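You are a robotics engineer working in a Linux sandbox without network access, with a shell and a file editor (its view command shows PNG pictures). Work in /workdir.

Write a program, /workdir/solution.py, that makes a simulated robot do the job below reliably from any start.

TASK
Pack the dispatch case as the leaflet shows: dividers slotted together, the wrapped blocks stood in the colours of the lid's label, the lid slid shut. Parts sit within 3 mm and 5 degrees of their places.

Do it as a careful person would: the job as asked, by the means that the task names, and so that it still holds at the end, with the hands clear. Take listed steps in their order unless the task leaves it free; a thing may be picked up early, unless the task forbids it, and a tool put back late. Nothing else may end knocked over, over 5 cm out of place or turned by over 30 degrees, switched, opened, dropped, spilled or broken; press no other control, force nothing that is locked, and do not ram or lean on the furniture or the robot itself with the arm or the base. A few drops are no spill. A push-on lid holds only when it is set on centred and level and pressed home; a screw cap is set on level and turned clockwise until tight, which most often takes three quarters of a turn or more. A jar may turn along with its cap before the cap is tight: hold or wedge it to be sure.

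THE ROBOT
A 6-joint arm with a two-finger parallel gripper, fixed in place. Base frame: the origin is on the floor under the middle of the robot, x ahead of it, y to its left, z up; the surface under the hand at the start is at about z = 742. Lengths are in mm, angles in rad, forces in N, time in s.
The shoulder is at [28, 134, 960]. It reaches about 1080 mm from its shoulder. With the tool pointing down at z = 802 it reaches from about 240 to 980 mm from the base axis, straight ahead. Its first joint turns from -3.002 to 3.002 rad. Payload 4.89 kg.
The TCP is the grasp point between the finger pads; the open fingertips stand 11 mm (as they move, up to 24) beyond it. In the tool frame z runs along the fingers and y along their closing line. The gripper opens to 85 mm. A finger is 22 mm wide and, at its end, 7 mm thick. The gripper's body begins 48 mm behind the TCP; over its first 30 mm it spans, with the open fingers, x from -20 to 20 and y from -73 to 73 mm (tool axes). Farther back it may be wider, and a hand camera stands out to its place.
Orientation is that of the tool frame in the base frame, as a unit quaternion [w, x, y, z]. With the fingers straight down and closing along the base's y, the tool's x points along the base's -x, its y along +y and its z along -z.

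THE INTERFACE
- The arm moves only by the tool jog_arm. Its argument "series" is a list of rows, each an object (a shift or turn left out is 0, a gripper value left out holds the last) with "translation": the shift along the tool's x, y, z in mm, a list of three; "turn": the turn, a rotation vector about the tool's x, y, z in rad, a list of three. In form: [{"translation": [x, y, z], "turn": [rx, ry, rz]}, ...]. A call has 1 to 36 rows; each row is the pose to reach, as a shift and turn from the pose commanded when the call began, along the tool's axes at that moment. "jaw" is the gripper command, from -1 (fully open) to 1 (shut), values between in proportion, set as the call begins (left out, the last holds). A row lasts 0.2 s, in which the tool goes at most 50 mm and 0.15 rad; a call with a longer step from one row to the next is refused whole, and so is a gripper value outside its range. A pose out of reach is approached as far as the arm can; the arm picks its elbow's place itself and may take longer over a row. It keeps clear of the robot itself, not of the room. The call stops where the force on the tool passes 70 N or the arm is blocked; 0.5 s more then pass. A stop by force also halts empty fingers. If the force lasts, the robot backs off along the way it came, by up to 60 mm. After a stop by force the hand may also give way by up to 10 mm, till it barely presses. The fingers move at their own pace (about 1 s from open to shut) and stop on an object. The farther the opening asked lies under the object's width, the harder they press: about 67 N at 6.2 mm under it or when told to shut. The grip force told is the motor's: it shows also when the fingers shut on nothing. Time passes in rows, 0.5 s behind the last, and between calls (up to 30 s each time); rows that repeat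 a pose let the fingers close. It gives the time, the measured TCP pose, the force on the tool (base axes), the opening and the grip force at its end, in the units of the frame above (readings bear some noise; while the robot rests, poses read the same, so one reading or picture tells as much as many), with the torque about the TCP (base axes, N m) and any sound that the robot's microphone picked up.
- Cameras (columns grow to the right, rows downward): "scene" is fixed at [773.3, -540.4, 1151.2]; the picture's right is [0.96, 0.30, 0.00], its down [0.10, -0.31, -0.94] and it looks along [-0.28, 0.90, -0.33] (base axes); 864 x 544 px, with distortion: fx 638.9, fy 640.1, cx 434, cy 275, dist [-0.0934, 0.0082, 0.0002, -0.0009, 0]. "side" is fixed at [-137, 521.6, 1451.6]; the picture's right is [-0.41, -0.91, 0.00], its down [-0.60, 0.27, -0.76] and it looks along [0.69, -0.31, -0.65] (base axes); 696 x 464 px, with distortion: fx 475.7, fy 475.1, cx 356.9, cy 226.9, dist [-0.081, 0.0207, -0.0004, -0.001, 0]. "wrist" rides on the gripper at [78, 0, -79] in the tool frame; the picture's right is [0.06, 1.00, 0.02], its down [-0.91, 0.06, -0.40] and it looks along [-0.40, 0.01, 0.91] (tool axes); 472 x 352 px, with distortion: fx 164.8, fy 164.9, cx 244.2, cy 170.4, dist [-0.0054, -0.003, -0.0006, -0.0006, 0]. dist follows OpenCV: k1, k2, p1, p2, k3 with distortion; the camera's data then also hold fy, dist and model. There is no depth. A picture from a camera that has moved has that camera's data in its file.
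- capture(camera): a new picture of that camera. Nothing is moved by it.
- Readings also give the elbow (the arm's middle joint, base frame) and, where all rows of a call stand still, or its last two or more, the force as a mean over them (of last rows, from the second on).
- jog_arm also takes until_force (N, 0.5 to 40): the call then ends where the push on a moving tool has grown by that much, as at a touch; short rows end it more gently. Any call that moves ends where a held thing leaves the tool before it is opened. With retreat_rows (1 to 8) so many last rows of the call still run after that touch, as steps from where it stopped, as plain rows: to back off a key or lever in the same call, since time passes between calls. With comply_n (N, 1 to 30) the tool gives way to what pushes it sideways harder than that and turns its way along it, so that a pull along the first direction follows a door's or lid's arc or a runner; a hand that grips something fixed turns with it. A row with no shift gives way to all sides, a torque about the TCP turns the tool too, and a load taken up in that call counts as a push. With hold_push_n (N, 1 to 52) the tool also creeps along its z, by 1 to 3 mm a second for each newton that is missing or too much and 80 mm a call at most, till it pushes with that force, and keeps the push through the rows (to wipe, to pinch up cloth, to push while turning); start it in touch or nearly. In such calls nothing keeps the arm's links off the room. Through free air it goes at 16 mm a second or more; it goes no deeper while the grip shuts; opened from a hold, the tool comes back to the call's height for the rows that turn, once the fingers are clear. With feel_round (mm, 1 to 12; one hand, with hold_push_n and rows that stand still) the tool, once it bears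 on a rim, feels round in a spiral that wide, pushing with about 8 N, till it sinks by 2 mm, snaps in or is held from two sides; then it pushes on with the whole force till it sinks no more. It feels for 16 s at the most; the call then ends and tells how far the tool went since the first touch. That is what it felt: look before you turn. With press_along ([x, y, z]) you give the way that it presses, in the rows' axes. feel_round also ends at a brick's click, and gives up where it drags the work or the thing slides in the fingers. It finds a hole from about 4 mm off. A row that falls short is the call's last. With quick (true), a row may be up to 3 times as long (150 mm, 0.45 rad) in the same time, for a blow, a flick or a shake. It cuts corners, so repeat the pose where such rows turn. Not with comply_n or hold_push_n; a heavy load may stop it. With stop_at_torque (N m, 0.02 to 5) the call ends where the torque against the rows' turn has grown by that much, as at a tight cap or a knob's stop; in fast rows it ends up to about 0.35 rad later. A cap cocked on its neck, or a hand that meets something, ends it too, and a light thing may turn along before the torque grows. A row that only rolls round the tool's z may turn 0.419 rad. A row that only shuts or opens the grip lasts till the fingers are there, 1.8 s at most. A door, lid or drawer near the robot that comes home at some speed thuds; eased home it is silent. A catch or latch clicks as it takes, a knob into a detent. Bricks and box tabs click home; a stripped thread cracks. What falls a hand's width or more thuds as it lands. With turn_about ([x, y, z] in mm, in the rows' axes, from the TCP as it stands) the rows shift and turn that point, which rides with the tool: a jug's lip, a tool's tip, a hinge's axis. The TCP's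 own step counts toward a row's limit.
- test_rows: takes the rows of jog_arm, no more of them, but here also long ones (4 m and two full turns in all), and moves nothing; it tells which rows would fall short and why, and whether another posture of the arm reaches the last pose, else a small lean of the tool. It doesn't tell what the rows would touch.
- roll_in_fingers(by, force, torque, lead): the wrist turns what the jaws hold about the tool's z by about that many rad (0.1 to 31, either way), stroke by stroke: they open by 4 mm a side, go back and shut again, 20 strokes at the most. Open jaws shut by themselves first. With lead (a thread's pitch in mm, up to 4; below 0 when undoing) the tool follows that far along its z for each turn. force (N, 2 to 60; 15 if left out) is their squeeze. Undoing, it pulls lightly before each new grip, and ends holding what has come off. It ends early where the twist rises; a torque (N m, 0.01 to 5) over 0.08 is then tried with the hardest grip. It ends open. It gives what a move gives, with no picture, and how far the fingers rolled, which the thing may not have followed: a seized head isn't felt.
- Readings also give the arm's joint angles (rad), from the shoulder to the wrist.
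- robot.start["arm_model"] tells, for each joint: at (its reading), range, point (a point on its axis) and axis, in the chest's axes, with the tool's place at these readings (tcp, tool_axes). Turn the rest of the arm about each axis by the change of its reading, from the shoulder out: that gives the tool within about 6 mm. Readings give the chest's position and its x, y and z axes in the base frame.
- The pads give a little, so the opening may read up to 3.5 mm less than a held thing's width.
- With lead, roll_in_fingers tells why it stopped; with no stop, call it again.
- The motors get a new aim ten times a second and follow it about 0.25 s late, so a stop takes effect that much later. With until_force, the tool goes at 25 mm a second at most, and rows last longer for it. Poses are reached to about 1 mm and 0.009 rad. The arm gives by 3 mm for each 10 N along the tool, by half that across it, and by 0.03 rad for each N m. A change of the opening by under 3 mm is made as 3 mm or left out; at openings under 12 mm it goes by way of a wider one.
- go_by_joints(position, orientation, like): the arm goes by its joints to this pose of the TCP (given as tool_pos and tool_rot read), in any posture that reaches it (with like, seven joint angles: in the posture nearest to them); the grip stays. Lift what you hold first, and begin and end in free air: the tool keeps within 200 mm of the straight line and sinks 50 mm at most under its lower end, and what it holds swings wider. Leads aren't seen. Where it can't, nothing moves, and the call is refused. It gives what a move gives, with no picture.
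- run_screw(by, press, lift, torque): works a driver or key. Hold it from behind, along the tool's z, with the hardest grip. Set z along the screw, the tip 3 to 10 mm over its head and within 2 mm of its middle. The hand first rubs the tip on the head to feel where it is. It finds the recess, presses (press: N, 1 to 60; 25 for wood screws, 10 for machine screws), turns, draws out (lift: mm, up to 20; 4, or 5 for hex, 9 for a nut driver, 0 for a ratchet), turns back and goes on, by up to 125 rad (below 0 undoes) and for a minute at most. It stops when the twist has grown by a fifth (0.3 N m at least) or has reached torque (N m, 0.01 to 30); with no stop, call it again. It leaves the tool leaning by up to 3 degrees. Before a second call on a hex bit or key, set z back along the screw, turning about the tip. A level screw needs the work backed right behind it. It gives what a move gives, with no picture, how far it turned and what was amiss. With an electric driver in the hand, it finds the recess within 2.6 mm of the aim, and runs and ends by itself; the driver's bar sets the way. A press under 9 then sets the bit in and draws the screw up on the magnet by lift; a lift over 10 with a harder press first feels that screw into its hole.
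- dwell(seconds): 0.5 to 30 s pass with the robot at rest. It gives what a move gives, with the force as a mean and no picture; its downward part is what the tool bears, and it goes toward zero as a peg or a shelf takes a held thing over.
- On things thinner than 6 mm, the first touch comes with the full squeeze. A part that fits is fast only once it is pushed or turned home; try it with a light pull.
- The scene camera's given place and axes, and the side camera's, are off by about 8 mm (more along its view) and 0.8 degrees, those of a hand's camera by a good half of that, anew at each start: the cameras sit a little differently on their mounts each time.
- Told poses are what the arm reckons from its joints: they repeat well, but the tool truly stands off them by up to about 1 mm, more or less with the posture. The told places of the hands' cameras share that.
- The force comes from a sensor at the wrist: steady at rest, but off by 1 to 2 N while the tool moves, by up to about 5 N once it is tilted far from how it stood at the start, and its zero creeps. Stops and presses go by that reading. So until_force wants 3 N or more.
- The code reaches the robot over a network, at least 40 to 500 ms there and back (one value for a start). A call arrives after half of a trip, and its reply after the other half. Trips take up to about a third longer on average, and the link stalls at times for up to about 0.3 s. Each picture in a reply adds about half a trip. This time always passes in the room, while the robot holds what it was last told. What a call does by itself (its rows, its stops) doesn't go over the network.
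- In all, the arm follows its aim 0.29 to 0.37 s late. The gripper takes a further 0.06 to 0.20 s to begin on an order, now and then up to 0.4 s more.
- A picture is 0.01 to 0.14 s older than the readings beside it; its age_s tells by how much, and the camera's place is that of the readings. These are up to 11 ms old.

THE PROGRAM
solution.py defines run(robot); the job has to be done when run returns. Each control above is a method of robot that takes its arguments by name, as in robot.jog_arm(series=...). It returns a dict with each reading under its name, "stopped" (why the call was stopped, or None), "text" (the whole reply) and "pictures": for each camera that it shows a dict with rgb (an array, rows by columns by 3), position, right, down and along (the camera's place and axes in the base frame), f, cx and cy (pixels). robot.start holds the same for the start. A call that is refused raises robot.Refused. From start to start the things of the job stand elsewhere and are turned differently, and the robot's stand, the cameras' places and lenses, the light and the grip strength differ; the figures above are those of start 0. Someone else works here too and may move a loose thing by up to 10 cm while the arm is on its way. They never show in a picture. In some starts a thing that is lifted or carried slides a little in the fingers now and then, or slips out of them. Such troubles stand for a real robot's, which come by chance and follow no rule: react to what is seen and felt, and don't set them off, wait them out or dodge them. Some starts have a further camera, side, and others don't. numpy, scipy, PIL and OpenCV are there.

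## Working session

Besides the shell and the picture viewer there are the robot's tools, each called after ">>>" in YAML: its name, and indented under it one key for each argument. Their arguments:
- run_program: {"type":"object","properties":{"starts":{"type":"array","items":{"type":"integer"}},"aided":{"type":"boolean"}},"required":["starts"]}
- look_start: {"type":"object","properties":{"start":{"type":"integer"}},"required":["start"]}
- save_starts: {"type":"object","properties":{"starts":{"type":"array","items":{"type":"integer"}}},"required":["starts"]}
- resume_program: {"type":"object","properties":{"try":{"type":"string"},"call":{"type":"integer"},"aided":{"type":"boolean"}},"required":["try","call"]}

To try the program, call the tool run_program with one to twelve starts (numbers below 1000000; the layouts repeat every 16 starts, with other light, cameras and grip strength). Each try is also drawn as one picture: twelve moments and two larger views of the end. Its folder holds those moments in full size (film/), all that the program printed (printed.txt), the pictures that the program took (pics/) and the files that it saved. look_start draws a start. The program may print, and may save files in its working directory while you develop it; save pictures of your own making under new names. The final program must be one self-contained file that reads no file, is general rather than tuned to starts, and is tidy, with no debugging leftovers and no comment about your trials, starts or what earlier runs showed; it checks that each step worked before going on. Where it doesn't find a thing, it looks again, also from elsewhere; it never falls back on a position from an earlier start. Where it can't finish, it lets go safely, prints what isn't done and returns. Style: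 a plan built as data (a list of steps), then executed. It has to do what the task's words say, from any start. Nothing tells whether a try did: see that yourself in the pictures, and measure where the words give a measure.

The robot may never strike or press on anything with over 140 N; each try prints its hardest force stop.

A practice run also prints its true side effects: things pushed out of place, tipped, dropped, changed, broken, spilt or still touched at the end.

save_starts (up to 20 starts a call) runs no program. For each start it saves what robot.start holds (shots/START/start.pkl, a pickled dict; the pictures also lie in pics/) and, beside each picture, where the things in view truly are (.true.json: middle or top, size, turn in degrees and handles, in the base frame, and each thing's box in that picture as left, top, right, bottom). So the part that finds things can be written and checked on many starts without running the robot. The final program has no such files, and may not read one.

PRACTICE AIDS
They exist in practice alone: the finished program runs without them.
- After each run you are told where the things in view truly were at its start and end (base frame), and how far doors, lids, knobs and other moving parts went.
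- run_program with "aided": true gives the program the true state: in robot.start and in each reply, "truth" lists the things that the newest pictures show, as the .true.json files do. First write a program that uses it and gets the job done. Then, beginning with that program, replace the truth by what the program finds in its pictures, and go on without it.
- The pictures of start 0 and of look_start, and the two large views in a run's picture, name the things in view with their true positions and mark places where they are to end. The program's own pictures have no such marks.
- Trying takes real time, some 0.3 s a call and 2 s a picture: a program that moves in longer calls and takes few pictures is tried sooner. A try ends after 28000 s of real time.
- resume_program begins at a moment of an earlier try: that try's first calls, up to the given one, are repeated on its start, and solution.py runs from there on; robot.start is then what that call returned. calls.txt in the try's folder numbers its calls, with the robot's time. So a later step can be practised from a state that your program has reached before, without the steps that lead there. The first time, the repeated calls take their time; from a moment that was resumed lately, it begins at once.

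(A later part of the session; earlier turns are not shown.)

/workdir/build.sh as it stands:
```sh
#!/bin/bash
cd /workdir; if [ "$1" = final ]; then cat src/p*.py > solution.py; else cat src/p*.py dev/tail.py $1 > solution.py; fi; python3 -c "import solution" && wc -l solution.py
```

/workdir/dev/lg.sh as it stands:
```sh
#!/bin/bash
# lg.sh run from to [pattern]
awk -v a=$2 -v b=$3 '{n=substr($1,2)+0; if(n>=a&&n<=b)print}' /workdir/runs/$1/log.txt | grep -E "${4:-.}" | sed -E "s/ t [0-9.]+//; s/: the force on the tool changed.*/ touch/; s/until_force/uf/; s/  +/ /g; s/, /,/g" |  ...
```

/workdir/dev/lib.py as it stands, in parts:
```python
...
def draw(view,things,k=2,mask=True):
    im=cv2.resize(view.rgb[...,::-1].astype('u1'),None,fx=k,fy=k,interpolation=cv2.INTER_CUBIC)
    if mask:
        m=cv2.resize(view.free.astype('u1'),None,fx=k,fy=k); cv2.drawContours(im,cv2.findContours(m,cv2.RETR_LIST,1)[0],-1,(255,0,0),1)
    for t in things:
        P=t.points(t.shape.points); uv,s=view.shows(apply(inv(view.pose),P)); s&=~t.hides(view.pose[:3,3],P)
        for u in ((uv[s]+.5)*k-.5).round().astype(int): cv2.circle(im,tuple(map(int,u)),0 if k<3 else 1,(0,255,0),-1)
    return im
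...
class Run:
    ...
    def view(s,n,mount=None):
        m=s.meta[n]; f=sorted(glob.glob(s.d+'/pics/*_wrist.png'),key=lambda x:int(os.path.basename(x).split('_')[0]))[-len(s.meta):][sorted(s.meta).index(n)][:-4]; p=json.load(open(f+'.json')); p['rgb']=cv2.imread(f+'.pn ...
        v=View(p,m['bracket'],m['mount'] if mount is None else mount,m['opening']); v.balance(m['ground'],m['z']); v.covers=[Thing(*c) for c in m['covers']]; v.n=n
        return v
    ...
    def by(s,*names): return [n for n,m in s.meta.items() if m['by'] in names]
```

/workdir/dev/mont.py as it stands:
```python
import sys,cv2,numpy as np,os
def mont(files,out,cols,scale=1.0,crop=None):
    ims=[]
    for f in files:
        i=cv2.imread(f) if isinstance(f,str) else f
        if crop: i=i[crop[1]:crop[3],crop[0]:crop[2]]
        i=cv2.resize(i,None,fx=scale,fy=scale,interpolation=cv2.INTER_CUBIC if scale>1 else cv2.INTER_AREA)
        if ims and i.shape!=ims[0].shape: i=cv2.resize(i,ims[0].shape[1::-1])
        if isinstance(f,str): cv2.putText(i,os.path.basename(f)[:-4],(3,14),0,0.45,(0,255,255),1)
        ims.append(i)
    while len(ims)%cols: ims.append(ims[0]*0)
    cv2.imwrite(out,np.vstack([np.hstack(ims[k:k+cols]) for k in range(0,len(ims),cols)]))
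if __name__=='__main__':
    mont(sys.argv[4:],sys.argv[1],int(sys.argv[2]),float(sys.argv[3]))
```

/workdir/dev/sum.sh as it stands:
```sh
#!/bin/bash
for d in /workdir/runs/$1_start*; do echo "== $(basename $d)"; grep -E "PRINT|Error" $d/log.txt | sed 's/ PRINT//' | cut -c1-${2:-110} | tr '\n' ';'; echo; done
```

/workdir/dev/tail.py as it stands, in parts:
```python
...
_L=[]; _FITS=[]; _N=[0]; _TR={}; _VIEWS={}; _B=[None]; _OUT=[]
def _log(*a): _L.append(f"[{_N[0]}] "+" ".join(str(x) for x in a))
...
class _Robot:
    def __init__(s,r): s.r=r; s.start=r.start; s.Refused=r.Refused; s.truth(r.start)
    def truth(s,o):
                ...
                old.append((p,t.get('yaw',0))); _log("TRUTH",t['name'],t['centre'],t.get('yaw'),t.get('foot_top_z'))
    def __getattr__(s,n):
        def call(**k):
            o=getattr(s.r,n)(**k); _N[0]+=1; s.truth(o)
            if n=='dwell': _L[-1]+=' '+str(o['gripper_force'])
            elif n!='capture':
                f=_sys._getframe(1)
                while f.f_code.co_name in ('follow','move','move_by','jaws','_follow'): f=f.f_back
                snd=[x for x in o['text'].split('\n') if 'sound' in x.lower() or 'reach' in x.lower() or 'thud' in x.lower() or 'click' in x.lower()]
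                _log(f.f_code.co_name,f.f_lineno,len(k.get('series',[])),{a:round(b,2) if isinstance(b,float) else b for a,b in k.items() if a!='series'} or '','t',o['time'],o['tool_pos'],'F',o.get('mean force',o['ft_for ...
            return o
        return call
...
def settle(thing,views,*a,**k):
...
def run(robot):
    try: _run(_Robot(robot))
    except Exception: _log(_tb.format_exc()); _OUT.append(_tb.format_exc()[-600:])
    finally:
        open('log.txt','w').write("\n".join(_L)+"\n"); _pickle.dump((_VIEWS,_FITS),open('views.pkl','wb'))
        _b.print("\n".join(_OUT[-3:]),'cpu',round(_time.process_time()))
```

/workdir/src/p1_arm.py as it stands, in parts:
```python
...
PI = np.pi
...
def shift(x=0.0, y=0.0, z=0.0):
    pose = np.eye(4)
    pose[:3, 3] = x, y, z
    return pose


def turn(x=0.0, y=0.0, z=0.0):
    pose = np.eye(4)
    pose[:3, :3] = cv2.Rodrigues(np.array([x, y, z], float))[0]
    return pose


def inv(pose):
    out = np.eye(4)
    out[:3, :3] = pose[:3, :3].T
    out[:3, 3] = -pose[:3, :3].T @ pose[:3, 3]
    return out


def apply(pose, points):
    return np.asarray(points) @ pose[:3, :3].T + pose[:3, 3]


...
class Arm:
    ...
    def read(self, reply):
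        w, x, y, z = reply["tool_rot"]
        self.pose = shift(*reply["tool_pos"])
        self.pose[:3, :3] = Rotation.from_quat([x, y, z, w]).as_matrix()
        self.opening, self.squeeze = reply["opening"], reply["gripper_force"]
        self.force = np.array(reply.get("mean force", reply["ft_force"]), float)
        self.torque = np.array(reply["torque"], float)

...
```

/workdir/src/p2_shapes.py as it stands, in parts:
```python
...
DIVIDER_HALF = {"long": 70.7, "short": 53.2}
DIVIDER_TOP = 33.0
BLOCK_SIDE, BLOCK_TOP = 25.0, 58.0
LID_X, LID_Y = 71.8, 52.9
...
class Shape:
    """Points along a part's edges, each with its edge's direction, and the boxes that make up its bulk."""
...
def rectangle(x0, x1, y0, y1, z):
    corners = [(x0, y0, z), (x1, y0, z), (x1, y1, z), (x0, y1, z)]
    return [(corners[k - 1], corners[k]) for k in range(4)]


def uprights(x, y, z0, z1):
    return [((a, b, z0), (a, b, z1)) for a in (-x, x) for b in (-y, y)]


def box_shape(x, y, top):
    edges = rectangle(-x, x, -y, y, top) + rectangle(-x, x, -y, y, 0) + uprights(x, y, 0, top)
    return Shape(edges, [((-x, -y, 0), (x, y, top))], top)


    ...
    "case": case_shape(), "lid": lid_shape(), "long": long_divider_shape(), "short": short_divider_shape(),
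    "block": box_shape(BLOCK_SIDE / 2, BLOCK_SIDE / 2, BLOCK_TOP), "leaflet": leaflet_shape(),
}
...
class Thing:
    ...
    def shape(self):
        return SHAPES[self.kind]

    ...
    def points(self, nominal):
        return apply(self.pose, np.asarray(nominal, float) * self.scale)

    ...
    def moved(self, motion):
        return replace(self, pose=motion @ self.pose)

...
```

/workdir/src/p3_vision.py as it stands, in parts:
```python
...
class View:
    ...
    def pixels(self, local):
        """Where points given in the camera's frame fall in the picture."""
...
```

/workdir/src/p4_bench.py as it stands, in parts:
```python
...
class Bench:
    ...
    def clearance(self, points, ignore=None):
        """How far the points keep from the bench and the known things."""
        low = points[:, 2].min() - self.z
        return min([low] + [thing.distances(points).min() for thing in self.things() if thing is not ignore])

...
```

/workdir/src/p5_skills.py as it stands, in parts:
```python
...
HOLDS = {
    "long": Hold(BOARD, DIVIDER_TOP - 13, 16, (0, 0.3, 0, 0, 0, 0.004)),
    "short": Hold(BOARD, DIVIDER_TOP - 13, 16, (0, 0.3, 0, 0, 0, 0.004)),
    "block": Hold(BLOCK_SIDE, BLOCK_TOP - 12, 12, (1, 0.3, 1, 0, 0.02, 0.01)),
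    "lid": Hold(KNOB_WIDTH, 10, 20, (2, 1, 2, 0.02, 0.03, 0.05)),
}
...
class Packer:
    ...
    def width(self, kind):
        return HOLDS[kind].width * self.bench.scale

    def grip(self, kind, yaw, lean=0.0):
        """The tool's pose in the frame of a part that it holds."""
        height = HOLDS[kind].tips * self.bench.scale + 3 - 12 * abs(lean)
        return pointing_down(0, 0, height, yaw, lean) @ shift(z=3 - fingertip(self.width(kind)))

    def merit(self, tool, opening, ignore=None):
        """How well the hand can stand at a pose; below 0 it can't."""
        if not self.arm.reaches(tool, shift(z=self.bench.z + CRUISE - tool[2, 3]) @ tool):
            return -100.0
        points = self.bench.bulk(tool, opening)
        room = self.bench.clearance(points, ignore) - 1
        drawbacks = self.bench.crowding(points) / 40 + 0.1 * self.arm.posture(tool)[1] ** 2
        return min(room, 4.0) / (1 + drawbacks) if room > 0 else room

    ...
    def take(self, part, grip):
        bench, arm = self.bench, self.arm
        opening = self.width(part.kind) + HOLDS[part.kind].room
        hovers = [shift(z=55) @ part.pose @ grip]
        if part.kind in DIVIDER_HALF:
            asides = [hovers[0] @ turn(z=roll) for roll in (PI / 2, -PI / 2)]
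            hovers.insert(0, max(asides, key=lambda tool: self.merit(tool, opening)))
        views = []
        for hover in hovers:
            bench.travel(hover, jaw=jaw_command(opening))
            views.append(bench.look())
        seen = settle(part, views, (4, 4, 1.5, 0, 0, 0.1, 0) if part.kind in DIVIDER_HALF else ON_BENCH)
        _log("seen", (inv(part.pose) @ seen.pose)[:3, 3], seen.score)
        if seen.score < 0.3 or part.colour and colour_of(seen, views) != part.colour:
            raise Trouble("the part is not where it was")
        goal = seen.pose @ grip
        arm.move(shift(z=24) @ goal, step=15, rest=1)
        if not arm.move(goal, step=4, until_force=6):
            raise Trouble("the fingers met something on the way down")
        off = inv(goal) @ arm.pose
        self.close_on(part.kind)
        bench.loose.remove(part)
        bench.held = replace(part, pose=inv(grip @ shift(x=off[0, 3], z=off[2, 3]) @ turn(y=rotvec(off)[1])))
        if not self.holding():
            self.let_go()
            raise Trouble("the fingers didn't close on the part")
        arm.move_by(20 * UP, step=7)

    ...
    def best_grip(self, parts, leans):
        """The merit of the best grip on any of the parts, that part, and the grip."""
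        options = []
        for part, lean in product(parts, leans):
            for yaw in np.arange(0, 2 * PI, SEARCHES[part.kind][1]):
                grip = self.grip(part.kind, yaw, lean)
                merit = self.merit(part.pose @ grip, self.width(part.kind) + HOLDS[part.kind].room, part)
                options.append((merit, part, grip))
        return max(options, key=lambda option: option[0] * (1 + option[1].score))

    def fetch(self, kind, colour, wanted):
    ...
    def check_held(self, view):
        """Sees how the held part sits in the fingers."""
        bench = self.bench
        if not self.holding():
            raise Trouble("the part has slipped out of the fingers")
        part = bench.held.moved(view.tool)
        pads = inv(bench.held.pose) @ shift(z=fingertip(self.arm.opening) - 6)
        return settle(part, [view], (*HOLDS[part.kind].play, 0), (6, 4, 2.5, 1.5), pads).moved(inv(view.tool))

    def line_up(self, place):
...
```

View /workdir/dev/a.png

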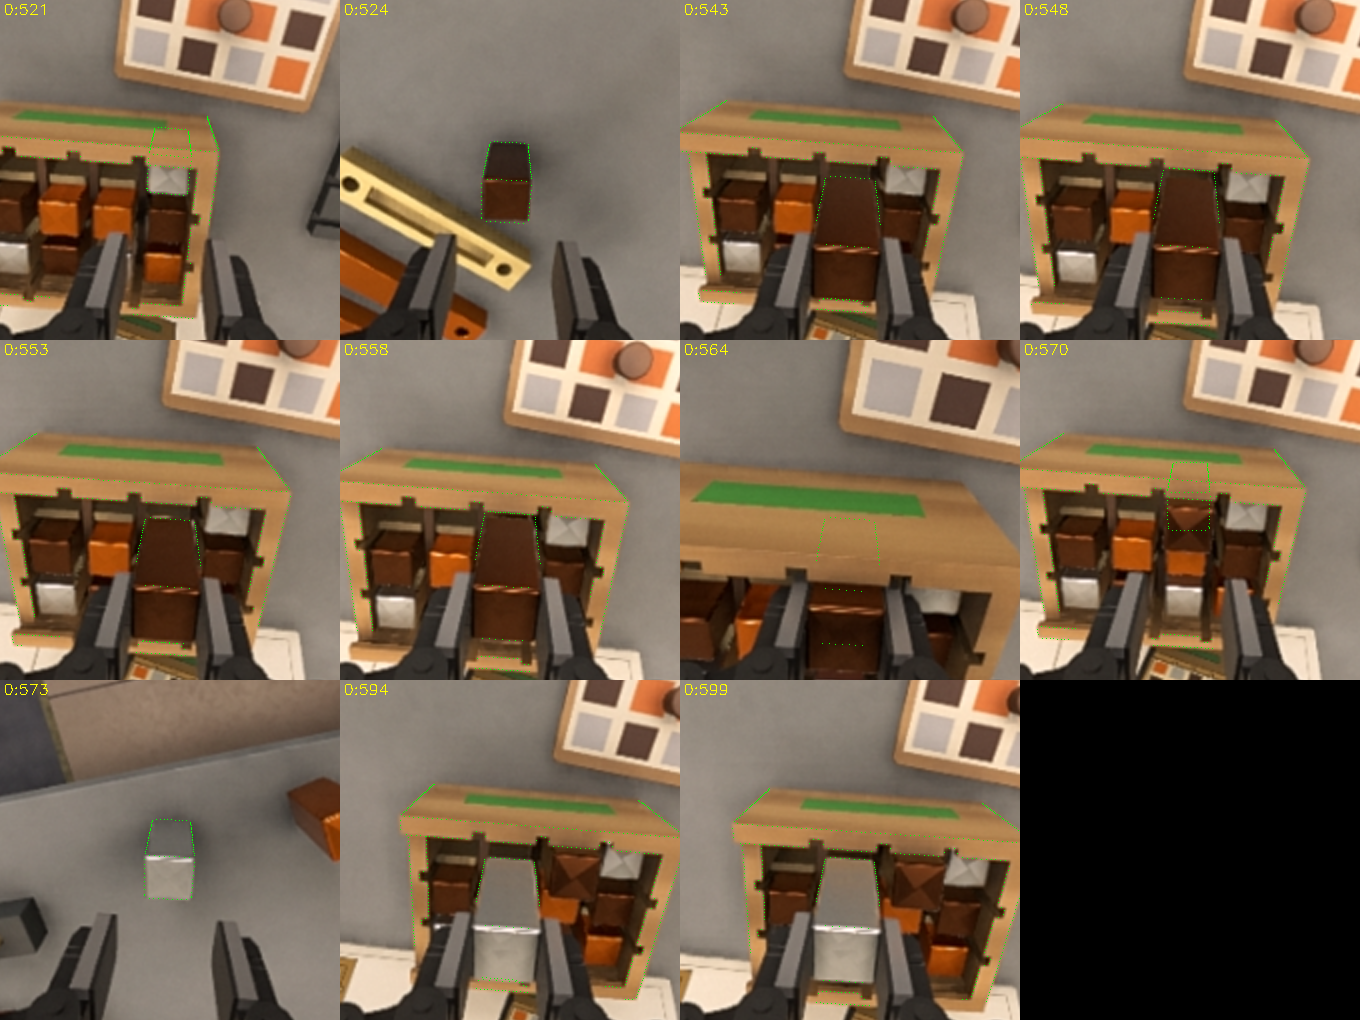

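```bash
cd /workdir; dev/lg.sh 018_start4 313 352 "TRUTH|take|close|line_up|lower_in|fit check_held|error|travel" 260; dev/lg.sh 018_start4 372 416 "TRUTH|close|line_up|lower_in|fit check_held|error" 160
```

```text
[314] travel 699 12 {'jaw': 0.13} [528.7,733.0,871.0] F [0.2,0.8,0.6] T [-0.12,0.04,0.02] op 36.4 0.0 
[315] fit take block silver [529.4 732.5 744.4] -0.8 d [ 0.16 -0.22 0. ] [0. 0. 4.] sc 0.5
[316] take 967 4 [528.4,732.9,840.2] F [-0.3,0.7,1.2] T [-0.09,-0.03,0.01] op 36.4 0.1 
[317] take 968 6 {'uf': 6} [528.4,732.2,816.0] F [-0.1,0.4,1.2] T [-0.03,-0.02,0.01] op 36.4 0.0 
[318] close_on 944 1 {'jaw': 0.42} [528.5,732.2,816.2] F [-0.03,0.56,0.98] T [-0.05,0.0,0.01] op 25.2 0.0 
[319] close_on 946 1 {'jaw': 0.32} [528.4,732.2,816.1] F [-0.05,0.53,0.93] T [-0.06,0.01,0.01] op 29.3 0.1 
[320] close_on 947 1 {'jaw': 0.43} [528.4,732.2,816.2] F [-0.05,0.54,0.9] T [-0.06,-0.02,0.02] op 24.8 1.0 
[321] close_on 946 1 {'jaw': 0.32} [528.5,732.2,816.2] F [-0.05,0.52,0.9] T [-0.08,-0.03,0.02] op 28.4 0.0 
[322] close_on 947 1 {'jaw': 0.43} [528.4,732.2,816.2] F [-0.08,0.52,0.88] T [-0.02,0.0,0.02] op 25.2 0.6 
[323] close_on 946 1 {'jaw': 0.32} [528.4,732.2,816.2] F [-0.06,0.54,0.9] T [-0.06,-0.07,0.02] op 28.8 0.0 
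[324] close_on 947 1 {'jaw': 0.43} [528.5,732.2,816.2] F [-0.07,0.56,0.9] T [-0.02,0.0,0.01] op 24.8 0.6 
[325] close_on 946 1 {'jaw': 0.32} [528.4,732.2,816.1] F [-0.08,0.54,0.87] T [-0.09,-0.01,0.02] op 29.5 0.0 
[326] close_on 947 1 {'jaw': 0.43} [528.4,732.2,816.2] F [-0.04,0.58,0.84] T [-0.05,-0.01,0.02] op 25.2 1.1 1.3 0.9 1.1 0.9 0.8 1.6
[333] TRUTH silver wrapped block [529.0,734.0,794.0] 90.0 [765.0,823.0]
[333] take 977 3 [528.8,732.3,835.8] F [0.0,1.2,0.4] T [-0.17,0.0,-0.01] op 25.2 1.2 
[334] TRUTH silver wrapped block [529.0,733.0,879.0] 90.0 [850.0,908.0]
[335] TRUTH silver wrapped block [184.0,603.0,871.0] 87.0 [842.0,900.0]
[335] travel 699 12 [183.3,602.2,913.1] F [-0.3,1.3,0.8] T [-0.17,-0.04,-0.01] op 25.2 0.6 
[339] fit check_held block silver [183.21 603.78 840.29] -3.1 d [-0.37 1.72 -0.95] [ 9. 0. -2.] sc 0.73
[339] error [ 0.43 -1.36 10.7 ] [-1.42 6.02 2.88]
[340] TRUTH silver wrapped block [185.0,603.0,860.0] 87.0 [831.0,889.0]
[344] fit check_held block silver [184.87 603.15 829.04] -3.1 d [-0.46 1.76 -0.98] [ 9. 0. -2.] sc 0.74
[344] error [ 0.73 0.01 -0.53] [-7.97 -0.44 2.73]
[346] TRUTH silver wrapped block [187.0,635.0,798.0] 85.0 [786.0,811.0]
[346] lower_in 1095 21 {'uf': 5} [184.8,600.8,839.8] F [0.2,0.4,0.9] T [-0.03,0.03,0.0] op 24.4 0.0 0.2 0.0 0.1
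[378] close_on 944 1 {'jaw': 0.42} [630.5,465.0,816.9] F [0.15,1.32,0.78] T [-0.2,0.02,0.02] op 25.2 0.7 
[379] close_on 946 1 {'jaw': 0.32} [630.5,465.0,816.9] F [0.12,1.36,0.71] T [-0.15,0.06,0.01] op 29.3 0.0 
[380] close_on 947 1 {'jaw': 0.43} [630.5,465.0,816.9] F [0.14,1.3,0.7] T [-0.2,0.05,0.01] op 24.8 1.1 
[381] close_on 946 1 {'jaw': 0.32} [630.5,465.0,816.9] F [0.11,1.32,0.7] T [-0.18,0.05,0.02] op 28.4 0.0 
[382] close_on 947 1 {'jaw': 0.43} [630.5,465.0,816.9] F [0.07,1.35,0.68] T [-0.17,0.06,0.01] op 25.2 1.1 
[383] close_on 946 1 {'jaw': 0.32} [630.5,465.0,816.9] F [0.1,1.36,0.66] T [-0.18,0.03,0.01] op 29.3 0.1 
[384] close_on 947 1 {'jaw': 0.43} [630.5,465.0,816.9] F [0.05,1.39,0.72] T [-0.2,0.03,0.0] op 24.8 1.0 
[385] close_on 946 1 {'jaw': 0.32} [630.5,465.0,816.9] F [0.09,1.33,0.68] T [-0.19,0.05,0.01] op 28.8 0.1 
[386] close_on 947 1 {'jaw': 0.43} [630.5,465.0,816.9] F [0.04,1.33,0.64] T [-0.17,0.03,0.01] op 25.2 0.3 
[387] close_on 946 1 {'jaw': 0.32} [630.5,465.0,816.9] F [0.09,1.32,0.64] T [-0.2,0.02,0.0] op 28.8 0.0 
[388] close_on 947 1 {'jaw': 0.43} [630.5,465.0,817.0] F [0.14,1.32,0.71] T [-0.15,0.05,0.01] op 24.8 0.7 
[389] close_on 946 1 {'jaw': 0.32} [630.5,465.0,816.9] F [0.13,1.33,0.65] T [-0.21,0.09,0.0] op 28.4 0.1 
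[390] close_on 947 1 {'jaw': 0.43} [630.5,465.0,817.0] F [0.13,1.36,0.67] T [-0.2,0.05,0.01] op 25.2 1.0 0.7 1.1 1.4 1.2 0.7 0.6
[403] fit check_held block silver [184.03 603.38 840.3 ] 86.8 d [ 1.57 0.36 -1.02] [ 0. -10. -5.] sc 0.74
[403] error [ 0.18 -0.95 10.71] [-3.46 11.03 -0.4 ]
[408] fit check_held block silver [184.8 602.17 829.26] 86.9 d [ 1.51 0.4 -0.76] [ 0. -12. -4.] sc 0.75
[408] error [-0.29 0.03 -0.33] [-4.79 1.12 -0.54]
[409] TRUTH silver wrapped block [186.0,633.0,801.0] 87.0 [784.0,818.0]
[409] lower_in 1095 21 {'uf': 5} [185.0,601.9,840.5] F [0.6,1.2,1.5] T [-0.12,0.09,0.01] op 24.8 0.8 1.4 1.1 0.4
[413] fit check_held block silver [185.43 601.51 768.56] 87.1 d [0.9 0. 0.76] [ 0. -3. -0.] sc 0.05
[414] TRUTH silver wrapped block [187.0,639.0,798.0] 86.0 [786.0,811.0]
[415] lower_in 1105 7 [184.9,601.2,911.0] F [-0.1,1.6,0.9] T [-0.21,0.01,-0.01] op 29.3 0.1 
```

```bash
cd /workdir/dev; cat > t10.py <<'E'
from lib import *
ims=[]
for name,ns in (('018_start0',(594,543)),('018_start7',None),('018_start1',None)):
    R=Run(name)
    if ns is None:
        ns=[];seen=set()
        for n in R.by('line_up'):
            c=R.meta[n]['covers'][-1]
            if c[0]=='block' and c[4] not in seen: seen.add(c[4]); ns.append(n)
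    for n in ns:
        v=R.view(n); k=5; im=draw(v,[v.covers[-1]],k,False)
        c=v.pixels(apply(inv(v.pose)@v.tool,(6,0,28))).astype(int)
        ims.append(im[(c[1]-42)*k:(c[1]+42)*k,(c[0]-30)*k:(c[0]+30)*k].copy())
mont(ims,'a.png',4)
E
python3 t10.py
```

```text
(no output)
```

View /workdir/dev/a.png

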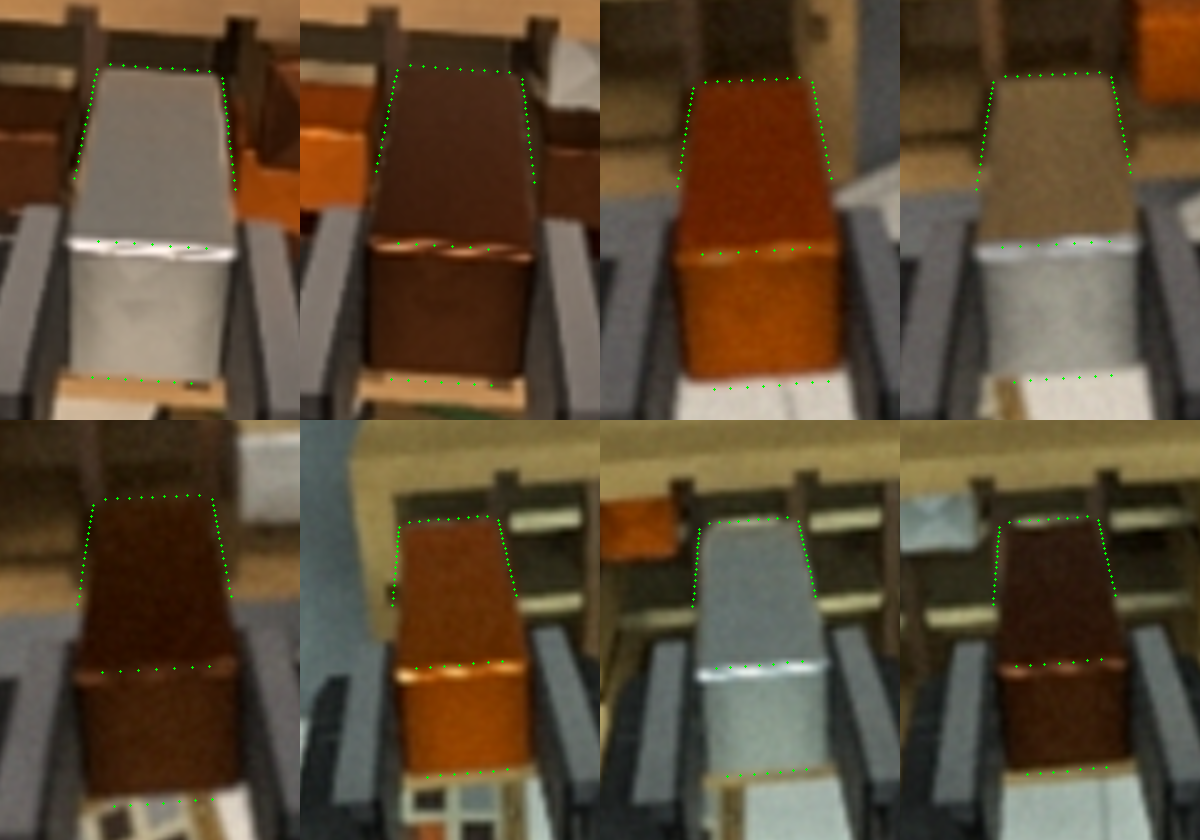

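```bash
cd /workdir; python3 - <<'E'
p='src/p2_shapes.py'; s=open(p).read()
s=s.replace('''def box_shape(x, y, top):
    edges = rectangle(-x, x, -y, y, top) + rectangle(-x, x, -y, y, 0) + uprights(x, y, 0, top)
    return Shape(edges, [((-x, -y, 0), (x, y, top))], top)
''','''def block_shape():
    x, foot, top = BLOCK_SIDE / 2 - BLOCK_BEVEL, BLOCK_BEVEL, BLOCK_TOP - BLOCK_BEVEL
    edges = rectangle(-x, x, -x, x, top) + rectangle(-x, x, -x, x, foot) + uprights(x, x, foot, top)
    return Shape(edges, [((-x, -x, foot), (x, x, top))], top)
''').replace('box_shape(BLOCK_SIDE / 2, BLOCK_SIDE / 2, BLOCK_TOP)','block_shape()').replace('BLOCK_SIDE, BLOCK_TOP = 25.0, 58.0','BLOCK_SIDE, BLOCK_TOP, BLOCK_BEVEL = 25.0, 58.0, 0.5')
open(p,'w').write(s)
p='src/p5_skills.py'; s=open(p).read()
s=s.replace("(1, 0.3, 1, 0, 0.02, 0.01)","(1, 0, 1, 0, 0.02, 0)")
s=s.replace("def grip(self, kind, yaw, lean=0.0):","def grip(self, kind, yaw=0.0, lean=0.0):")
s=s.replace('''        hovers = [shift(z=55) @ part.pose @ grip]
        if part.kind in DIVIDER_HALF:
            asides = [hovers[0] @ turn(z=roll) for roll in (PI / 2, -PI / 2)]
            hovers.insert(0, max(asides, key=lambda tool: self.merit(tool, opening)))
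''','''        hovers = [shift(z=55) @ part.pose @ grip]
        aside = max((hovers[0] @ turn(z=roll) for roll in (PI / 2, -PI / 2)), key=lambda tool: self.merit(tool, opening))
        if self.merit(aside, opening) > 0:
            hovers.insert(0, aside)
''')
s=s.replace('''                grip = self.grip(part.kind, yaw, lean)
                merit = self.merit(part.pose @ grip, self.width(part.kind) + HOLDS[part.kind].room, part)
                options.append((merit, part, grip))
        return max(options, key=lambda option: option[0] * (1 + option[1].score))
''','''                tool = part.pose @ self.grip(part.kind, yaw, lean)
                options.append((self.merit(tool, self.width(part.kind) + HOLDS[part.kind].room, part), part, yaw, lean))
        merit, part, yaw, lean = max(options, key=lambda option: option[0] * (1 + option[1].score))
        part.pose = part.pose @ turn(z=yaw)
        return merit, part, self.grip(part.kind, lean=lean)
''')
s=s.replace('''        return settle(part, [view], (*HOLDS[part.kind].play, 0), (6, 4, 2.5, 1.5), pads).moved(inv(view.tool))
''','''        seen = settle(part, [view], (*HOLDS[part.kind].play, 0), (6, 4, 2.5, 1.5), pads).moved(inv(view.tool))
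        return bench.held if part.kind == "block" else seen
''')
s=s.replace("room = self.bench.clearance(points, ignore) - 1\n","room = self.bench.clearance(points, ignore) - 1.3\n")
open(p,'w').write(s)
p='dev/tail.py'; s=open(p).read()
s=s.replace('''    def __getattr__(s,n):''','''        b=_B[0]
        if b is not None and b.held and o.get('truth') and 'tool_pos' in o:
            w,x,y,z=o['tool_rot']; T=shift(*o['tool_pos']); T[:3,:3]=Rotation.from_quat([x,y,z,w]).as_matrix()
            c=b.held.points((0,0,b.held.shape.top/2))
            ts=[(apply(inv(T),t['centre'])-c,t) for t in o['truth'] if b.held.kind in t['name']]
            if ts:
                d,t=min(ts,key=lambda a:np.linalg.norm(a[0]))
                if s.last is None: s.last=(d,t['tilt']); s.mine=np.linalg.norm(d)<10; s.mine and _log('INHAND',d,t['tilt'])
                elif s.mine and (np.linalg.norm(d-s.last[0])>2.3 or abs(t['tilt']-s.last[1])>2): s.last=(d,t['tilt']); _log('PRINT SLID',b.held.kind,d.round(1),t['tilt'])
        elif 'tool_pos' in o: s.last=None
    def __getattr__(s,n):''').replace("s.r=r; s.start","s.r=r; s.last=None; s.start")
s=s.replace("if n=='dwell': _L[-1]+=' '+str(o['gripper_force'])","if n=='dwell': _log('dwell',o['gripper_force'])")
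s=s.replace("_OUT[-3:]","_OUT[-1:]")
open(p,'w').write(s)
E
sed -i 's/grep -E "PRINT|Error" $d\/log.txt/grep -E "PRINT|Error" $d\/log.txt | grep -vE "proud -?0|lid in 1[0-9]"/' dev/sum.sh; ./build.sh
```

```text
1292 solution.py
```

>>> run_program:
  starts: [2,3,5,6,8,9,10,11]
  aided: true

```text
start 2: the program ran to its end; ended at 1304 s after 746 calls; force stops 0; side effects: none; picture: runs/019_start2/film.png
truly, at the start (base frame, mm): dispatch case middle [303.0, 761.0, 777.0], turned -12.0 degrees; long divider middle [16.0, 650.0, 757.0], turned -3.0 degrees; long divider middle [24.0, 788.0, 757.0], turned -3.0 degrees; short divider middle [22.0, 753.0, 757.0], turned -3.0 degrees; short divider middle [18.0, 684.0, 757.0], turned -3.0 degrees; short divider middle [20.0, 719.0, 757.0], turned -3.0 degrees; copper wrapped block middle [476.0, 528.0, 766.0], turned 137.0 degrees; silver wrapped block middle [540.0, 850.0, 766.0], turned 120.0 degrees; dark wrapped block middle [513.0, 641.0, 766.0], turned 127.0 degrees; silver wrapped block middle [381.0, 597.0, 766.0], turned -112.0 degrees; dark wrapped block middle [593.0, 613.0, 766.0], turned -23.0 degrees; copper wrapped block middle [413.0, 538.0, 766.0], turned 93.0 degrees; copper wrapped block middle [143.0, 733.0, 766.0], turned -158.0 degrees; dark wrapped block middle [405.0, 663.0, 766.0], turned 145.0 degrees; silver wrapped block middle [546.0, 745.0, 766.0], turned -114.0 degrees; dark wrapped block middle [372.0, 524.0, 766.0], turned -172.0 degrees
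truly, at the end (base frame, mm): dispatch case middle [301.0, 762.0, 777.0], turned -12.0 degrees; long divider middle [297.0, 745.0, 761.0], turned -12.0 degrees; long divider middle [305.0, 779.0, 761.0], turned -12.0 degrees; short divider middle [267.0, 769.0, 761.0], turned 78.0 degrees; short divider middle [301.0, 763.0, 761.0], turned 78.0 degrees; short divider middle [335.0, 755.0, 761.0], turned 78.0 degrees; copper wrapped block middle [285.0, 766.0, 773.0], turned 167.0 degrees; silver wrapped block middle [311.0, 724.0, 773.0], turned 170.0 degrees; dark wrapped block middle [352.0, 750.0, 773.0], turned 78.0 degrees; silver wrapped block middle [359.0, 786.0, 773.0], turned -12.0 degrees; dark wrapped block middle [325.0, 792.0, 773.0], turned -12.0 degrees; copper wrapped block middle [319.0, 758.0, 773.0], turned 168.0 degrees; copper wrapped block middle [259.0, 807.0, 773.0], turned 168.0 degrees; dark wrapped block middle [250.0, 772.0, 773.0], turned 76.0 degrees; silver wrapped block middle [291.0, 800.0, 773.0], turned -103.0 degrees; dark wrapped block middle [276.0, 732.0, 773.0], turned -103.0 degrees
[746]The case is packed and shut. cpu 45

start 3: the program ran to its end; ended at 1003 s after 598 calls; force stops 0; side effects: none; picture: runs/019_start3/film.png
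truly, at the start (base frame, mm): dispatch case middle [339.0, 756.0, 788.0], turned 22.0 degrees; long divider middle [135.0, 749.0, 767.0], turned -4.0 degrees; long divider middle [128.0, 642.0, 767.0], turned -4.0 degrees; short divider middle [137.0, 785.0, 767.0], turned -4.0 degrees; short divider middle [123.0, 679.0, 767.0], turned -4.0 degrees; short divider middle [133.0, 713.0, 767.0], turned -4.0 degrees; copper wrapped block middle [722.0, 542.0, 776.0], turned 81.0 degrees; silver wrapped block middle [481.0, 841.0, 776.0], turned -128.0 degrees; dark wrapped block middle [461.0, 544.0, 776.0], turned 86.0 degrees; silver wrapped block middle [521.0, 611.0, 776.0], turned 176.0 degrees; dark wrapped block middle [645.0, 631.0, 776.0], turned -26.0 degrees; copper wrapped block middle [597.0, 663.0, 776.0], turned 153.0 degrees; copper wrapped block middle [603.0, 517.0, 776.0], turned -172.0 degrees; dark wrapped block middle [741.0, 744.0, 776.0], turned 139.0 degrees; silver wrapped block middle [594.0, 593.0, 776.0], turned 53.0 degrees; dark wrapped block middle [579.0, 754.0, 776.0], turned -160.0 degrees
truly, at the end (base frame, mm): dispatch case middle [339.0, 756.0, 788.0], turned 22.0 degrees; long divider middle [346.0, 739.0, 771.0], turned 22.0 degrees; long divider middle [333.0, 772.0, 771.0], turned -158.0 degrees; short divider middle [307.0, 742.0, 771.0], turned 112.0 degrees; short divider middle [339.0, 756.0, 771.0], turned 112.0 degrees; short divider middle [372.0, 769.0, 771.0], turned 112.0 degrees; copper wrapped block middle [323.0, 749.0, 784.0], turned 112.0 degrees; silver wrapped block middle [481.0, 841.0, 776.0], turned -128.0 degrees; dark wrapped block middle [289.0, 736.0, 784.0], turned 22.0 degrees; silver wrapped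 block middle [375.0, 809.0, 784.0], turned -158.0 degrees; dark wrapped block middle [341.0, 797.0, 784.0], turned 22.0 degrees; copper wrapped block middle [277.0, 770.0, 784.0], turned 112.0 degrees; copper wrapped block middle [356.0, 761.0, 784.0], turned -158.0 degrees; dark wrapped block middle [741.0, 744.0, 776.0], turned 139.0 degrees; silver wrapped block middle [309.0, 782.0, 784.0], turned 112.0 degrees; dark wrapped block middle [389.0, 776.0, 784.0], turned -158.0 degrees
[598]Not done: stand block 2 of row 3; stand block 3 of row 3; stand block 4 of row 3; slide the lid shut cpu 61

start 5: the program ran to its end; ended at 1286 s after 757 calls; force stops 0; side effects: none; picture: runs/019_start5/film.png
truly, at the start (base frame, mm): dispatch case middle [316.0, 716.0, 783.0], turned 18.0 degrees; long divider middle [134.0, 733.0, 763.0], turned -3.0 degrees; long divider middle [136.0, 767.0, 763.0], turned -3.0 degrees; short divider middle [116.0, 611.0, 759.0], turned -2.0 degrees; short divider middle [131.0, 666.0, 763.0], turned -3.0 degrees; short divider middle [133.0, 699.0, 763.0], turned -3.0 degrees; copper wrapped block middle [638.0, 787.0, 771.0], turned -96.0 degrees; silver wrapped block middle [738.0, 660.0, 771.0], turned 72.0 degrees; dark wrapped block middle [723.0, 499.0, 771.0], turned -80.0 degrees; silver wrapped block middle [494.0, 670.0, 771.0], turned 143.0 degrees; dark wrapped block middle [588.0, 578.0, 771.0], turned -171.0 degrees; copper wrapped block middle [429.0, 762.0, 771.0], turned -94.0 degrees; copper wrapped block middle [577.0, 658.0, 771.0], turned -126.0 degrees; dark wrapped block middle [709.0, 730.0, 771.0], turned -10.0 degrees; silver wrapped block middle [688.0, 628.0, 771.0],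 turned 178.0 degrees; dark wrapped block middle [561.0, 742.0, 771.0], turned -61.0 degrees
truly, at the end (base frame, mm): dispatch case middle [316.0, 716.0, 783.0], turned 18.0 degrees; long divider middle [321.0, 700.0, 767.0], turned 18.0 degrees; long divider middle [310.0, 733.0, 767.0], turned 18.0 degrees; short divider middle [347.0, 728.0, 767.0], turned 108.0 degrees; short divider middle [315.0, 716.0, 767.0], turned 108.0 degrees; short divider middle [284.0, 707.0, 767.0], turned 108.0 degrees; copper wrapped block middle [332.0, 722.0, 779.0], turned -161.0 degrees; silver wrapped block middle [342.0, 690.0, 779.0], turned 108.0 degrees; dark wrapped block middle [365.0, 732.0, 779.0], turned -162.0 degrees; silver wrapped block middle [289.0, 743.0, 779.0], turned -162.0 degrees; dark wrapped block middle [267.0, 702.0, 779.0], turned 108.0 degrees; copper wrapped block middle [300.0, 711.0, 779.0], turned -72.0 degrees; copper wrapped block middle [256.0, 733.0, 779.0], turned -72.0 degrees; dark wrapped block middle [310.0, 679.0, 779.0], turned 18.0 degrees; silver wrapped block middle [353.0, 765.0, 779.0], turned -72.0 degrees; dark wrapped block middle [321.0, 754.0, 779.0], turned 18.0 degrees
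[757]Not done: stand block 4 of row 3; slide the lid shut cpu 74

start 6: the program ran to its end; ended at 1007 s after 690 calls; force stops 0; side effects: none; picture: runs/019_start6/film.png
truly, at the start (base frame, mm): dispatch case middle [277.0, 640.0, 787.0], turned 101.0 degrees; long divider middle [0.0, 510.0, 767.0], turned 1.0 degrees; long divider middle [-1.0, 578.0, 767.0], turned -179.0 degrees; short divider middle [-2.0, 612.0, 767.0], turned 1.0 degrees; short divider middle [-1.0, 544.0, 767.0], turned 1.0 degrees; short divider middle [-2.0, 646.0, 767.0], turned -179.0 degrees; copper wrapped block middle [501.0, 424.0, 775.0], turned 103.0 degrees; silver wrapped block middle [156.0, 555.0, 775.0], turned 23.0 degrees; dark wrapped block middle [576.0, 600.0, 775.0], turned 39.0 degrees; silver wrapped block middle [549.0, 723.0, 775.0], turned -103.0 degrees; dark wrapped block middle [425.0, 399.0, 775.0], turned -25.0 degrees; copper wrapped block middle [353.0, 526.0, 775.0], turned 116.0 degrees; copper wrapped block middle [437.0, 485.0, 775.0], turned 142.0 degrees; dark wrapped block middle [512.0, 490.0, 775.0], turned -128.0 degrees; silver wrapped block middle [84.0, 608.0, 775.0], turned 138.0 degrees; dark wrapped block middle [455.0, 573.0, 775.0], turned 159.0 degrees
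truly, at the end (base frame, mm): dispatch case middle [278.0, 638.0, 787.0], turned 102.0 degrees; long divider middle [261.0, 635.0, 771.0], turned 102.0 degrees; long divider middle [294.0, 641.0, 771.0], turned -78.0 degrees; short divider middle [277.0, 638.0, 771.0], turned 12.0 degrees; short divider middle [271.0, 671.0, 771.0], turned 12.0 degrees; short divider middle [285.0, 605.0, 771.0], turned -168.0 degrees; copper wrapped block middle [275.0, 654.0, 783.0], turned -168.0 degrees; silver wrapped block middle [322.0, 595.0, 783.0], turned 12.0 degrees; dark wrapped block middle [288.0, 588.0, 783.0], turned 102.0 degrees; silver wrapped block middle [248.0, 614.0, 783.0], turned -169.0 degrees; dark wrapped block middle [314.0, 628.0, 783.0], turned -79.0 degrees; copper wrapped block middle [255.0, 581.0, 783.0], turned -169.0 degrees; copper wrapped block middle [281.0, 621.0, 783.0], turned -168.0 degrees; dark wrapped block middle [268.0, 688.0, 783.0], turned -79.0 degrees; silver wrapped block middle [308.0, 661.0, 783.0], turned 102.0 degrees; dark wrapped block middle [241.0, 648.0, 783.0], turned 102.0 degrees
[690]The case is packed and shut. cpu 32

start 8: the program ran to its end; ended at 266 s after 130 calls; force stops 0; side effects: none; picture: runs/019_start8/film.png
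truly, at the start (base frame, mm): dispatch case middle [575.0, 199.0, 776.0], turned -79.0 degrees; long divider middle [577.0, 419.0, 756.0], turned -88.0 degrees; long divider middle [613.0, 420.0, 756.0], turned -88.0 degrees; short divider middle [469.0, 415.0, 756.0], turned -88.0 degrees; short divider middle [505.0, 416.0, 756.0], turned -88.0 degrees; short divider middle [541.0, 418.0, 756.0], turned -88.0 degrees; copper wrapped block middle [556.0, -70.0, 765.0], turned 5.0 degrees; silver wrapped block middle [602.0, 23.0, 765.0], turned -61.0 degrees; dark wrapped block middle [652.0, 53.0, 765.0], turned 88.0 degrees; silver wrapped block middle [505.0, -88.0, 765.0], turned -123.0 degrees; dark wrapped block middle [444.0, 1.0, 765.0], turned -84.0 degrees; copper wrapped block middle [461.0, 47.0, 765.0], turned -2.0 degrees; copper wrapped block middle [696.0, -78.0, 765.0], turned 142.0 degrees; dark wrapped block middle [533.0, 23.0, 765.0], turned -87.0 degrees; silver wrapped block middle [408.0, -60.0, 765.0], turned -39.0 degrees; dark wrapped block middle [392.0, -204.0, 765.0], turned -35.0 degrees
truly, at the end (base frame, mm): dispatch case middle [575.0, 199.0, 776.0], turned -79.0 degrees; long divider middle [562.0, 421.0, 752.0], turned -88.0 degrees; long divider middle [593.0, 202.0, 760.0], turned 102.0 degrees; short divider middle [469.0, 415.0, 756.0], turned -88.0 degrees; short divider middle [505.0, 416.0, 756.0], turned -88.0 degrees; short divider middle [541.0, 418.0, 756.0], turned -88.0 degrees; copper wrapped block middle [556.0, -70.0, 765.0], turned 5.0 degrees; silver wrapped block middle [602.0, 23.0, 765.0], turned -61.0 degrees; dark wrapped block middle [652.0, 53.0, 765.0], turned 88.0 degrees; silver wrapped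 block middle [505.0, -88.0, 765.0], turned -123.0 degrees; dark wrapped block middle [444.0, 1.0, 765.0], turned -84.0 degrees; copper wrapped block middle [461.0, 47.0, 765.0], turned -2.0 degrees; copper wrapped block middle [696.0, -78.0, 765.0], turned 142.0 degrees; dark wrapped block middle [533.0, 23.0, 765.0], turned -87.0 degrees; silver wrapped block middle [408.0, -60.0, 765.0], turned -39.0 degrees; dark wrapped block middle [392.0, -204.0, 765.0], turned -35.0 degrees
[130]Not done: slot in long divider 2; slot in short divider 1; slot in short divider 2; slot in short divider 3; s cpu 51

start 9: the program ran to its end; ended at 1141 s after 691 calls; force stops 0; side effects: none; picture: runs/019_start9/film.png
truly, at the start (base frame, mm): dispatch case middle [227.0, 751.0, 782.0], turned -21.0 degrees; long divider middle [12.0, 728.0, 761.0], turned -5.0 degrees; long divider middle [15.0, 764.0, 761.0], turned -5.0 degrees; short divider middle [8.0, 620.0, 761.0], turned -5.0 degrees; short divider middle [6.0, 657.0, 761.0], turned -5.0 degrees; short divider middle [9.0, 692.0, 761.0], turned -5.0 degrees; copper wrapped block middle [609.0, 633.0, 770.0], turned 33.0 degrees; silver wrapped block middle [520.0, 629.0, 770.0], turned 168.0 degrees; dark wrapped block middle [471.0, 557.0, 770.0], turned -122.0 degrees; silver wrapped block middle [544.0, 533.0, 770.0], turned 118.0 degrees; dark wrapped block middle [303.0, 612.0, 770.0], turned 24.0 degrees; copper wrapped block middle [469.0, 723.0, 770.0], turned 115.0 degrees; copper wrapped block middle [416.0, 695.0, 770.0], turned 50.0 degrees; dark wrapped block middle [444.0, 484.0, 770.0], turned -157.0 degrees; silver wrapped block middle [400.0, 836.0, 770.0], turned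 -118.0 degrees; dark wrapped block middle [387.0, 609.0, 770.0], turned -67.0 degrees
truly, at the end (base frame, mm): dispatch case middle [225.0, 752.0, 782.0], turned -21.0 degrees; long divider middle [218.0, 735.0, 765.0], turned -22.0 degrees; long divider middle [232.0, 769.0, 765.0], turned -22.0 degrees; short divider middle [191.0, 765.0, 765.0], turned 69.0 degrees; short divider middle [225.0, 752.0, 765.0], turned 68.0 degrees; short divider middle [258.0, 738.0, 765.0], turned 69.0 degrees; copper wrapped block middle [244.0, 746.0, 778.0], turned 69.0 degrees; silver wrapped block middle [289.0, 766.0, 778.0], turned 160.0 degrees; dark wrapped block middle [276.0, 732.0, 778.0], turned -112.0 degrees; silver wrapped block middle [222.0, 794.0, 778.0], turned 158.0 degrees; dark wrapped block middle [175.0, 772.0, 778.0], turned 158.0 degrees; copper wrapped block middle [189.0, 806.0, 778.0], turned 159.0 degrees; copper wrapped block middle [209.0, 759.0, 778.0], turned 68.0 degrees; dark wrapped block middle [196.0, 725.0, 778.0], turned 158.0 degrees; silver wrapped block middle [229.0, 712.0, 778.0], turned -112.0 degrees; dark wrapped block middle [255.0, 780.0, 778.0], turned -22.0 degrees
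[691]The case is packed and shut. cpu 49

start 10: the program ran to its end; ended at 1404 s after 793 calls; force stops 0; side effects: none; picture: runs/019_start10/film.png
truly, at the start (base frame, mm): dispatch case middle [291.0, 717.0, 779.0], turned -3.0 degrees; long divider middle [100.0, 759.0, 759.0], turned -4.0 degrees; long divider middle [95.0, 690.0, 759.0], turned 176.0 degrees; short divider middle [93.0, 656.0, 759.0], turned -4.0 degrees; short divider middle [97.0, 724.0, 759.0], turned 176.0 degrees; short divider middle [102.0, 793.0, 759.0], turned -4.0 degrees; copper wrapped block middle [639.0, 512.0, 767.0], turned 178.0 degrees; silver wrapped block middle [672.0, 801.0, 767.0], turned 114.0 degrees; dark wrapped block middle [556.0, 554.0, 767.0], turned 106.0 degrees; silver wrapped block middle [635.0, 673.0, 767.0], turned 25.0 degrees; dark wrapped block middle [543.0, 793.0, 767.0], turned 69.0 degrees; copper wrapped block middle [500.0, 598.0, 767.0], turned -10.0 degrees; copper wrapped block middle [612.0, 765.0, 767.0], turned -138.0 degrees; dark wrapped block middle [689.0, 621.0, 767.0], turned 174.0 degrees; silver wrapped block middle [672.0, 691.0, 767.0], turned -62.0 degrees; dark wrapped block middle [483.0, 711.0, 767.0], turned -164.0 degrees
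truly, at the end (base frame, mm): dispatch case middle [289.0, 718.0, 779.0], turned -3.0 degrees; long divider middle [290.0, 735.0, 763.0], turned -3.0 degrees; long divider middle [289.0, 701.0, 763.0], turned 177.0 degrees; short divider middle [323.0, 716.0, 763.0], turned 87.0 degrees; short divider middle [290.0, 718.0, 763.0], turned -93.0 degrees; short divider middle [255.0, 720.0, 763.0], turned 87.0 degrees; copper wrapped block middle [307.0, 717.0, 775.0], turned 177.0 degrees; silver wrapped block middle [305.0, 683.0, 775.0], turned 177.0 degrees; dark wrapped block middle [342.0, 715.0, 775.0], turned 87.0 degrees; silver wrapped block middle [275.0, 752.0, 775.0], turned 88.0 degrees; dark wrapped block middle [271.0, 684.0, 775.0], turned 87.0 degrees; copper wrapped block middle [239.0, 755.0, 775.0], turned -4.0 degrees; copper wrapped block middle [340.0, 682.0, 775.0], turned -93.0 degrees; dark wrapped block middle [239.0, 721.0, 775.0], turned 177.0 degrees; silver wrapped block middle [236.0, 685.0, 775.0], turned -3.0 degrees; dark wrapped block middle [309.0, 753.0, 775.0], turned -93.0 degrees
[793]The case is packed and shut. cpu 34

start 11: the program ran to its end; ended at 1098 s after 696 calls; force stops 0; side effects: none; picture: runs/019_start11/film.png
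truly, at the start (base frame, mm): dispatch case middle [585.0, 320.0, 774.0], turned -44.0 degrees; long divider middle [425.0, 517.0, 754.0], turned 137.0 degrees; long divider middle [379.0, 467.0, 754.0], turned -43.0 degrees; short divider middle [333.0, 417.0, 754.0], turned -43.0 degrees; short divider middle [356.0, 442.0, 754.0], turned -43.0 degrees; short divider middle [402.0, 492.0, 754.0], turned 137.0 degrees; copper wrapped block middle [571.0, 79.0, 763.0], turned -97.0 degrees; silver wrapped block middle [804.0, 147.0, 763.0], turned -95.0 degrees; dark wrapped block middle [697.0, -1.0, 763.0], turned 68.0 degrees; silver wrapped block middle [632.0, 23.0, 763.0], turned -63.0 degrees; dark wrapped block middle [741.0, 168.0, 763.0], turned -41.0 degrees; copper wrapped block middle [758.0, 233.0, 763.0], turned -150.0 degrees; copper wrapped block middle [777.0, 29.0, 763.0], turned 19.0 degrees; dark wrapped block middle [711.0, 272.0, 763.0], turned 158.0 degrees; silver wrapped block middle [636.0, 158.0, 763.0], turned 163.0 degrees; dark wrapped block middle [577.0, 195.0, 763.0], turned -103.0 degrees
truly, at the end (base frame, mm): dispatch case middle [584.0, 321.0, 774.0], turned -43.0 degrees; long divider middle [595.0, 333.0, 758.0], turned 137.0 degrees; long divider middle [573.0, 309.0, 758.0], turned -43.0 degrees; short divider middle [609.0, 298.0, 758.0], turned 47.0 degrees; short divider middle [584.0, 321.0, 758.0], turned 47.0 degrees; short divider middle [559.0, 344.0, 758.0], turned -133.0 degrees; copper wrapped block middle [597.0, 260.0, 770.0], turned 47.0 degrees; silver wrapped block middle [645.0, 312.0, 770.0], turned -43.0 degrees; dark wrapped block middle [547.0, 357.0, 770.0], turned 47.0 degrees; silver wrapped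 block middle [524.0, 332.0, 770.0], turned -43.0 degrees; dark wrapped block middle [548.0, 308.0, 770.0], turned 47.0 degrees; copper wrapped block middle [571.0, 382.0, 770.0], turned -133.0 degrees; copper wrapped block middle [597.0, 310.0, 770.0], turned 47.0 degrees; dark wrapped block middle [622.0, 287.0, 770.0], turned 137.0 degrees; silver wrapped block middle [595.0, 359.0, 770.0], turned -133.0 degrees; dark wrapped block middle [620.0, 334.0, 770.0], turned -43.0 degrees
[696]The case is packed and shut. cpu 44
```

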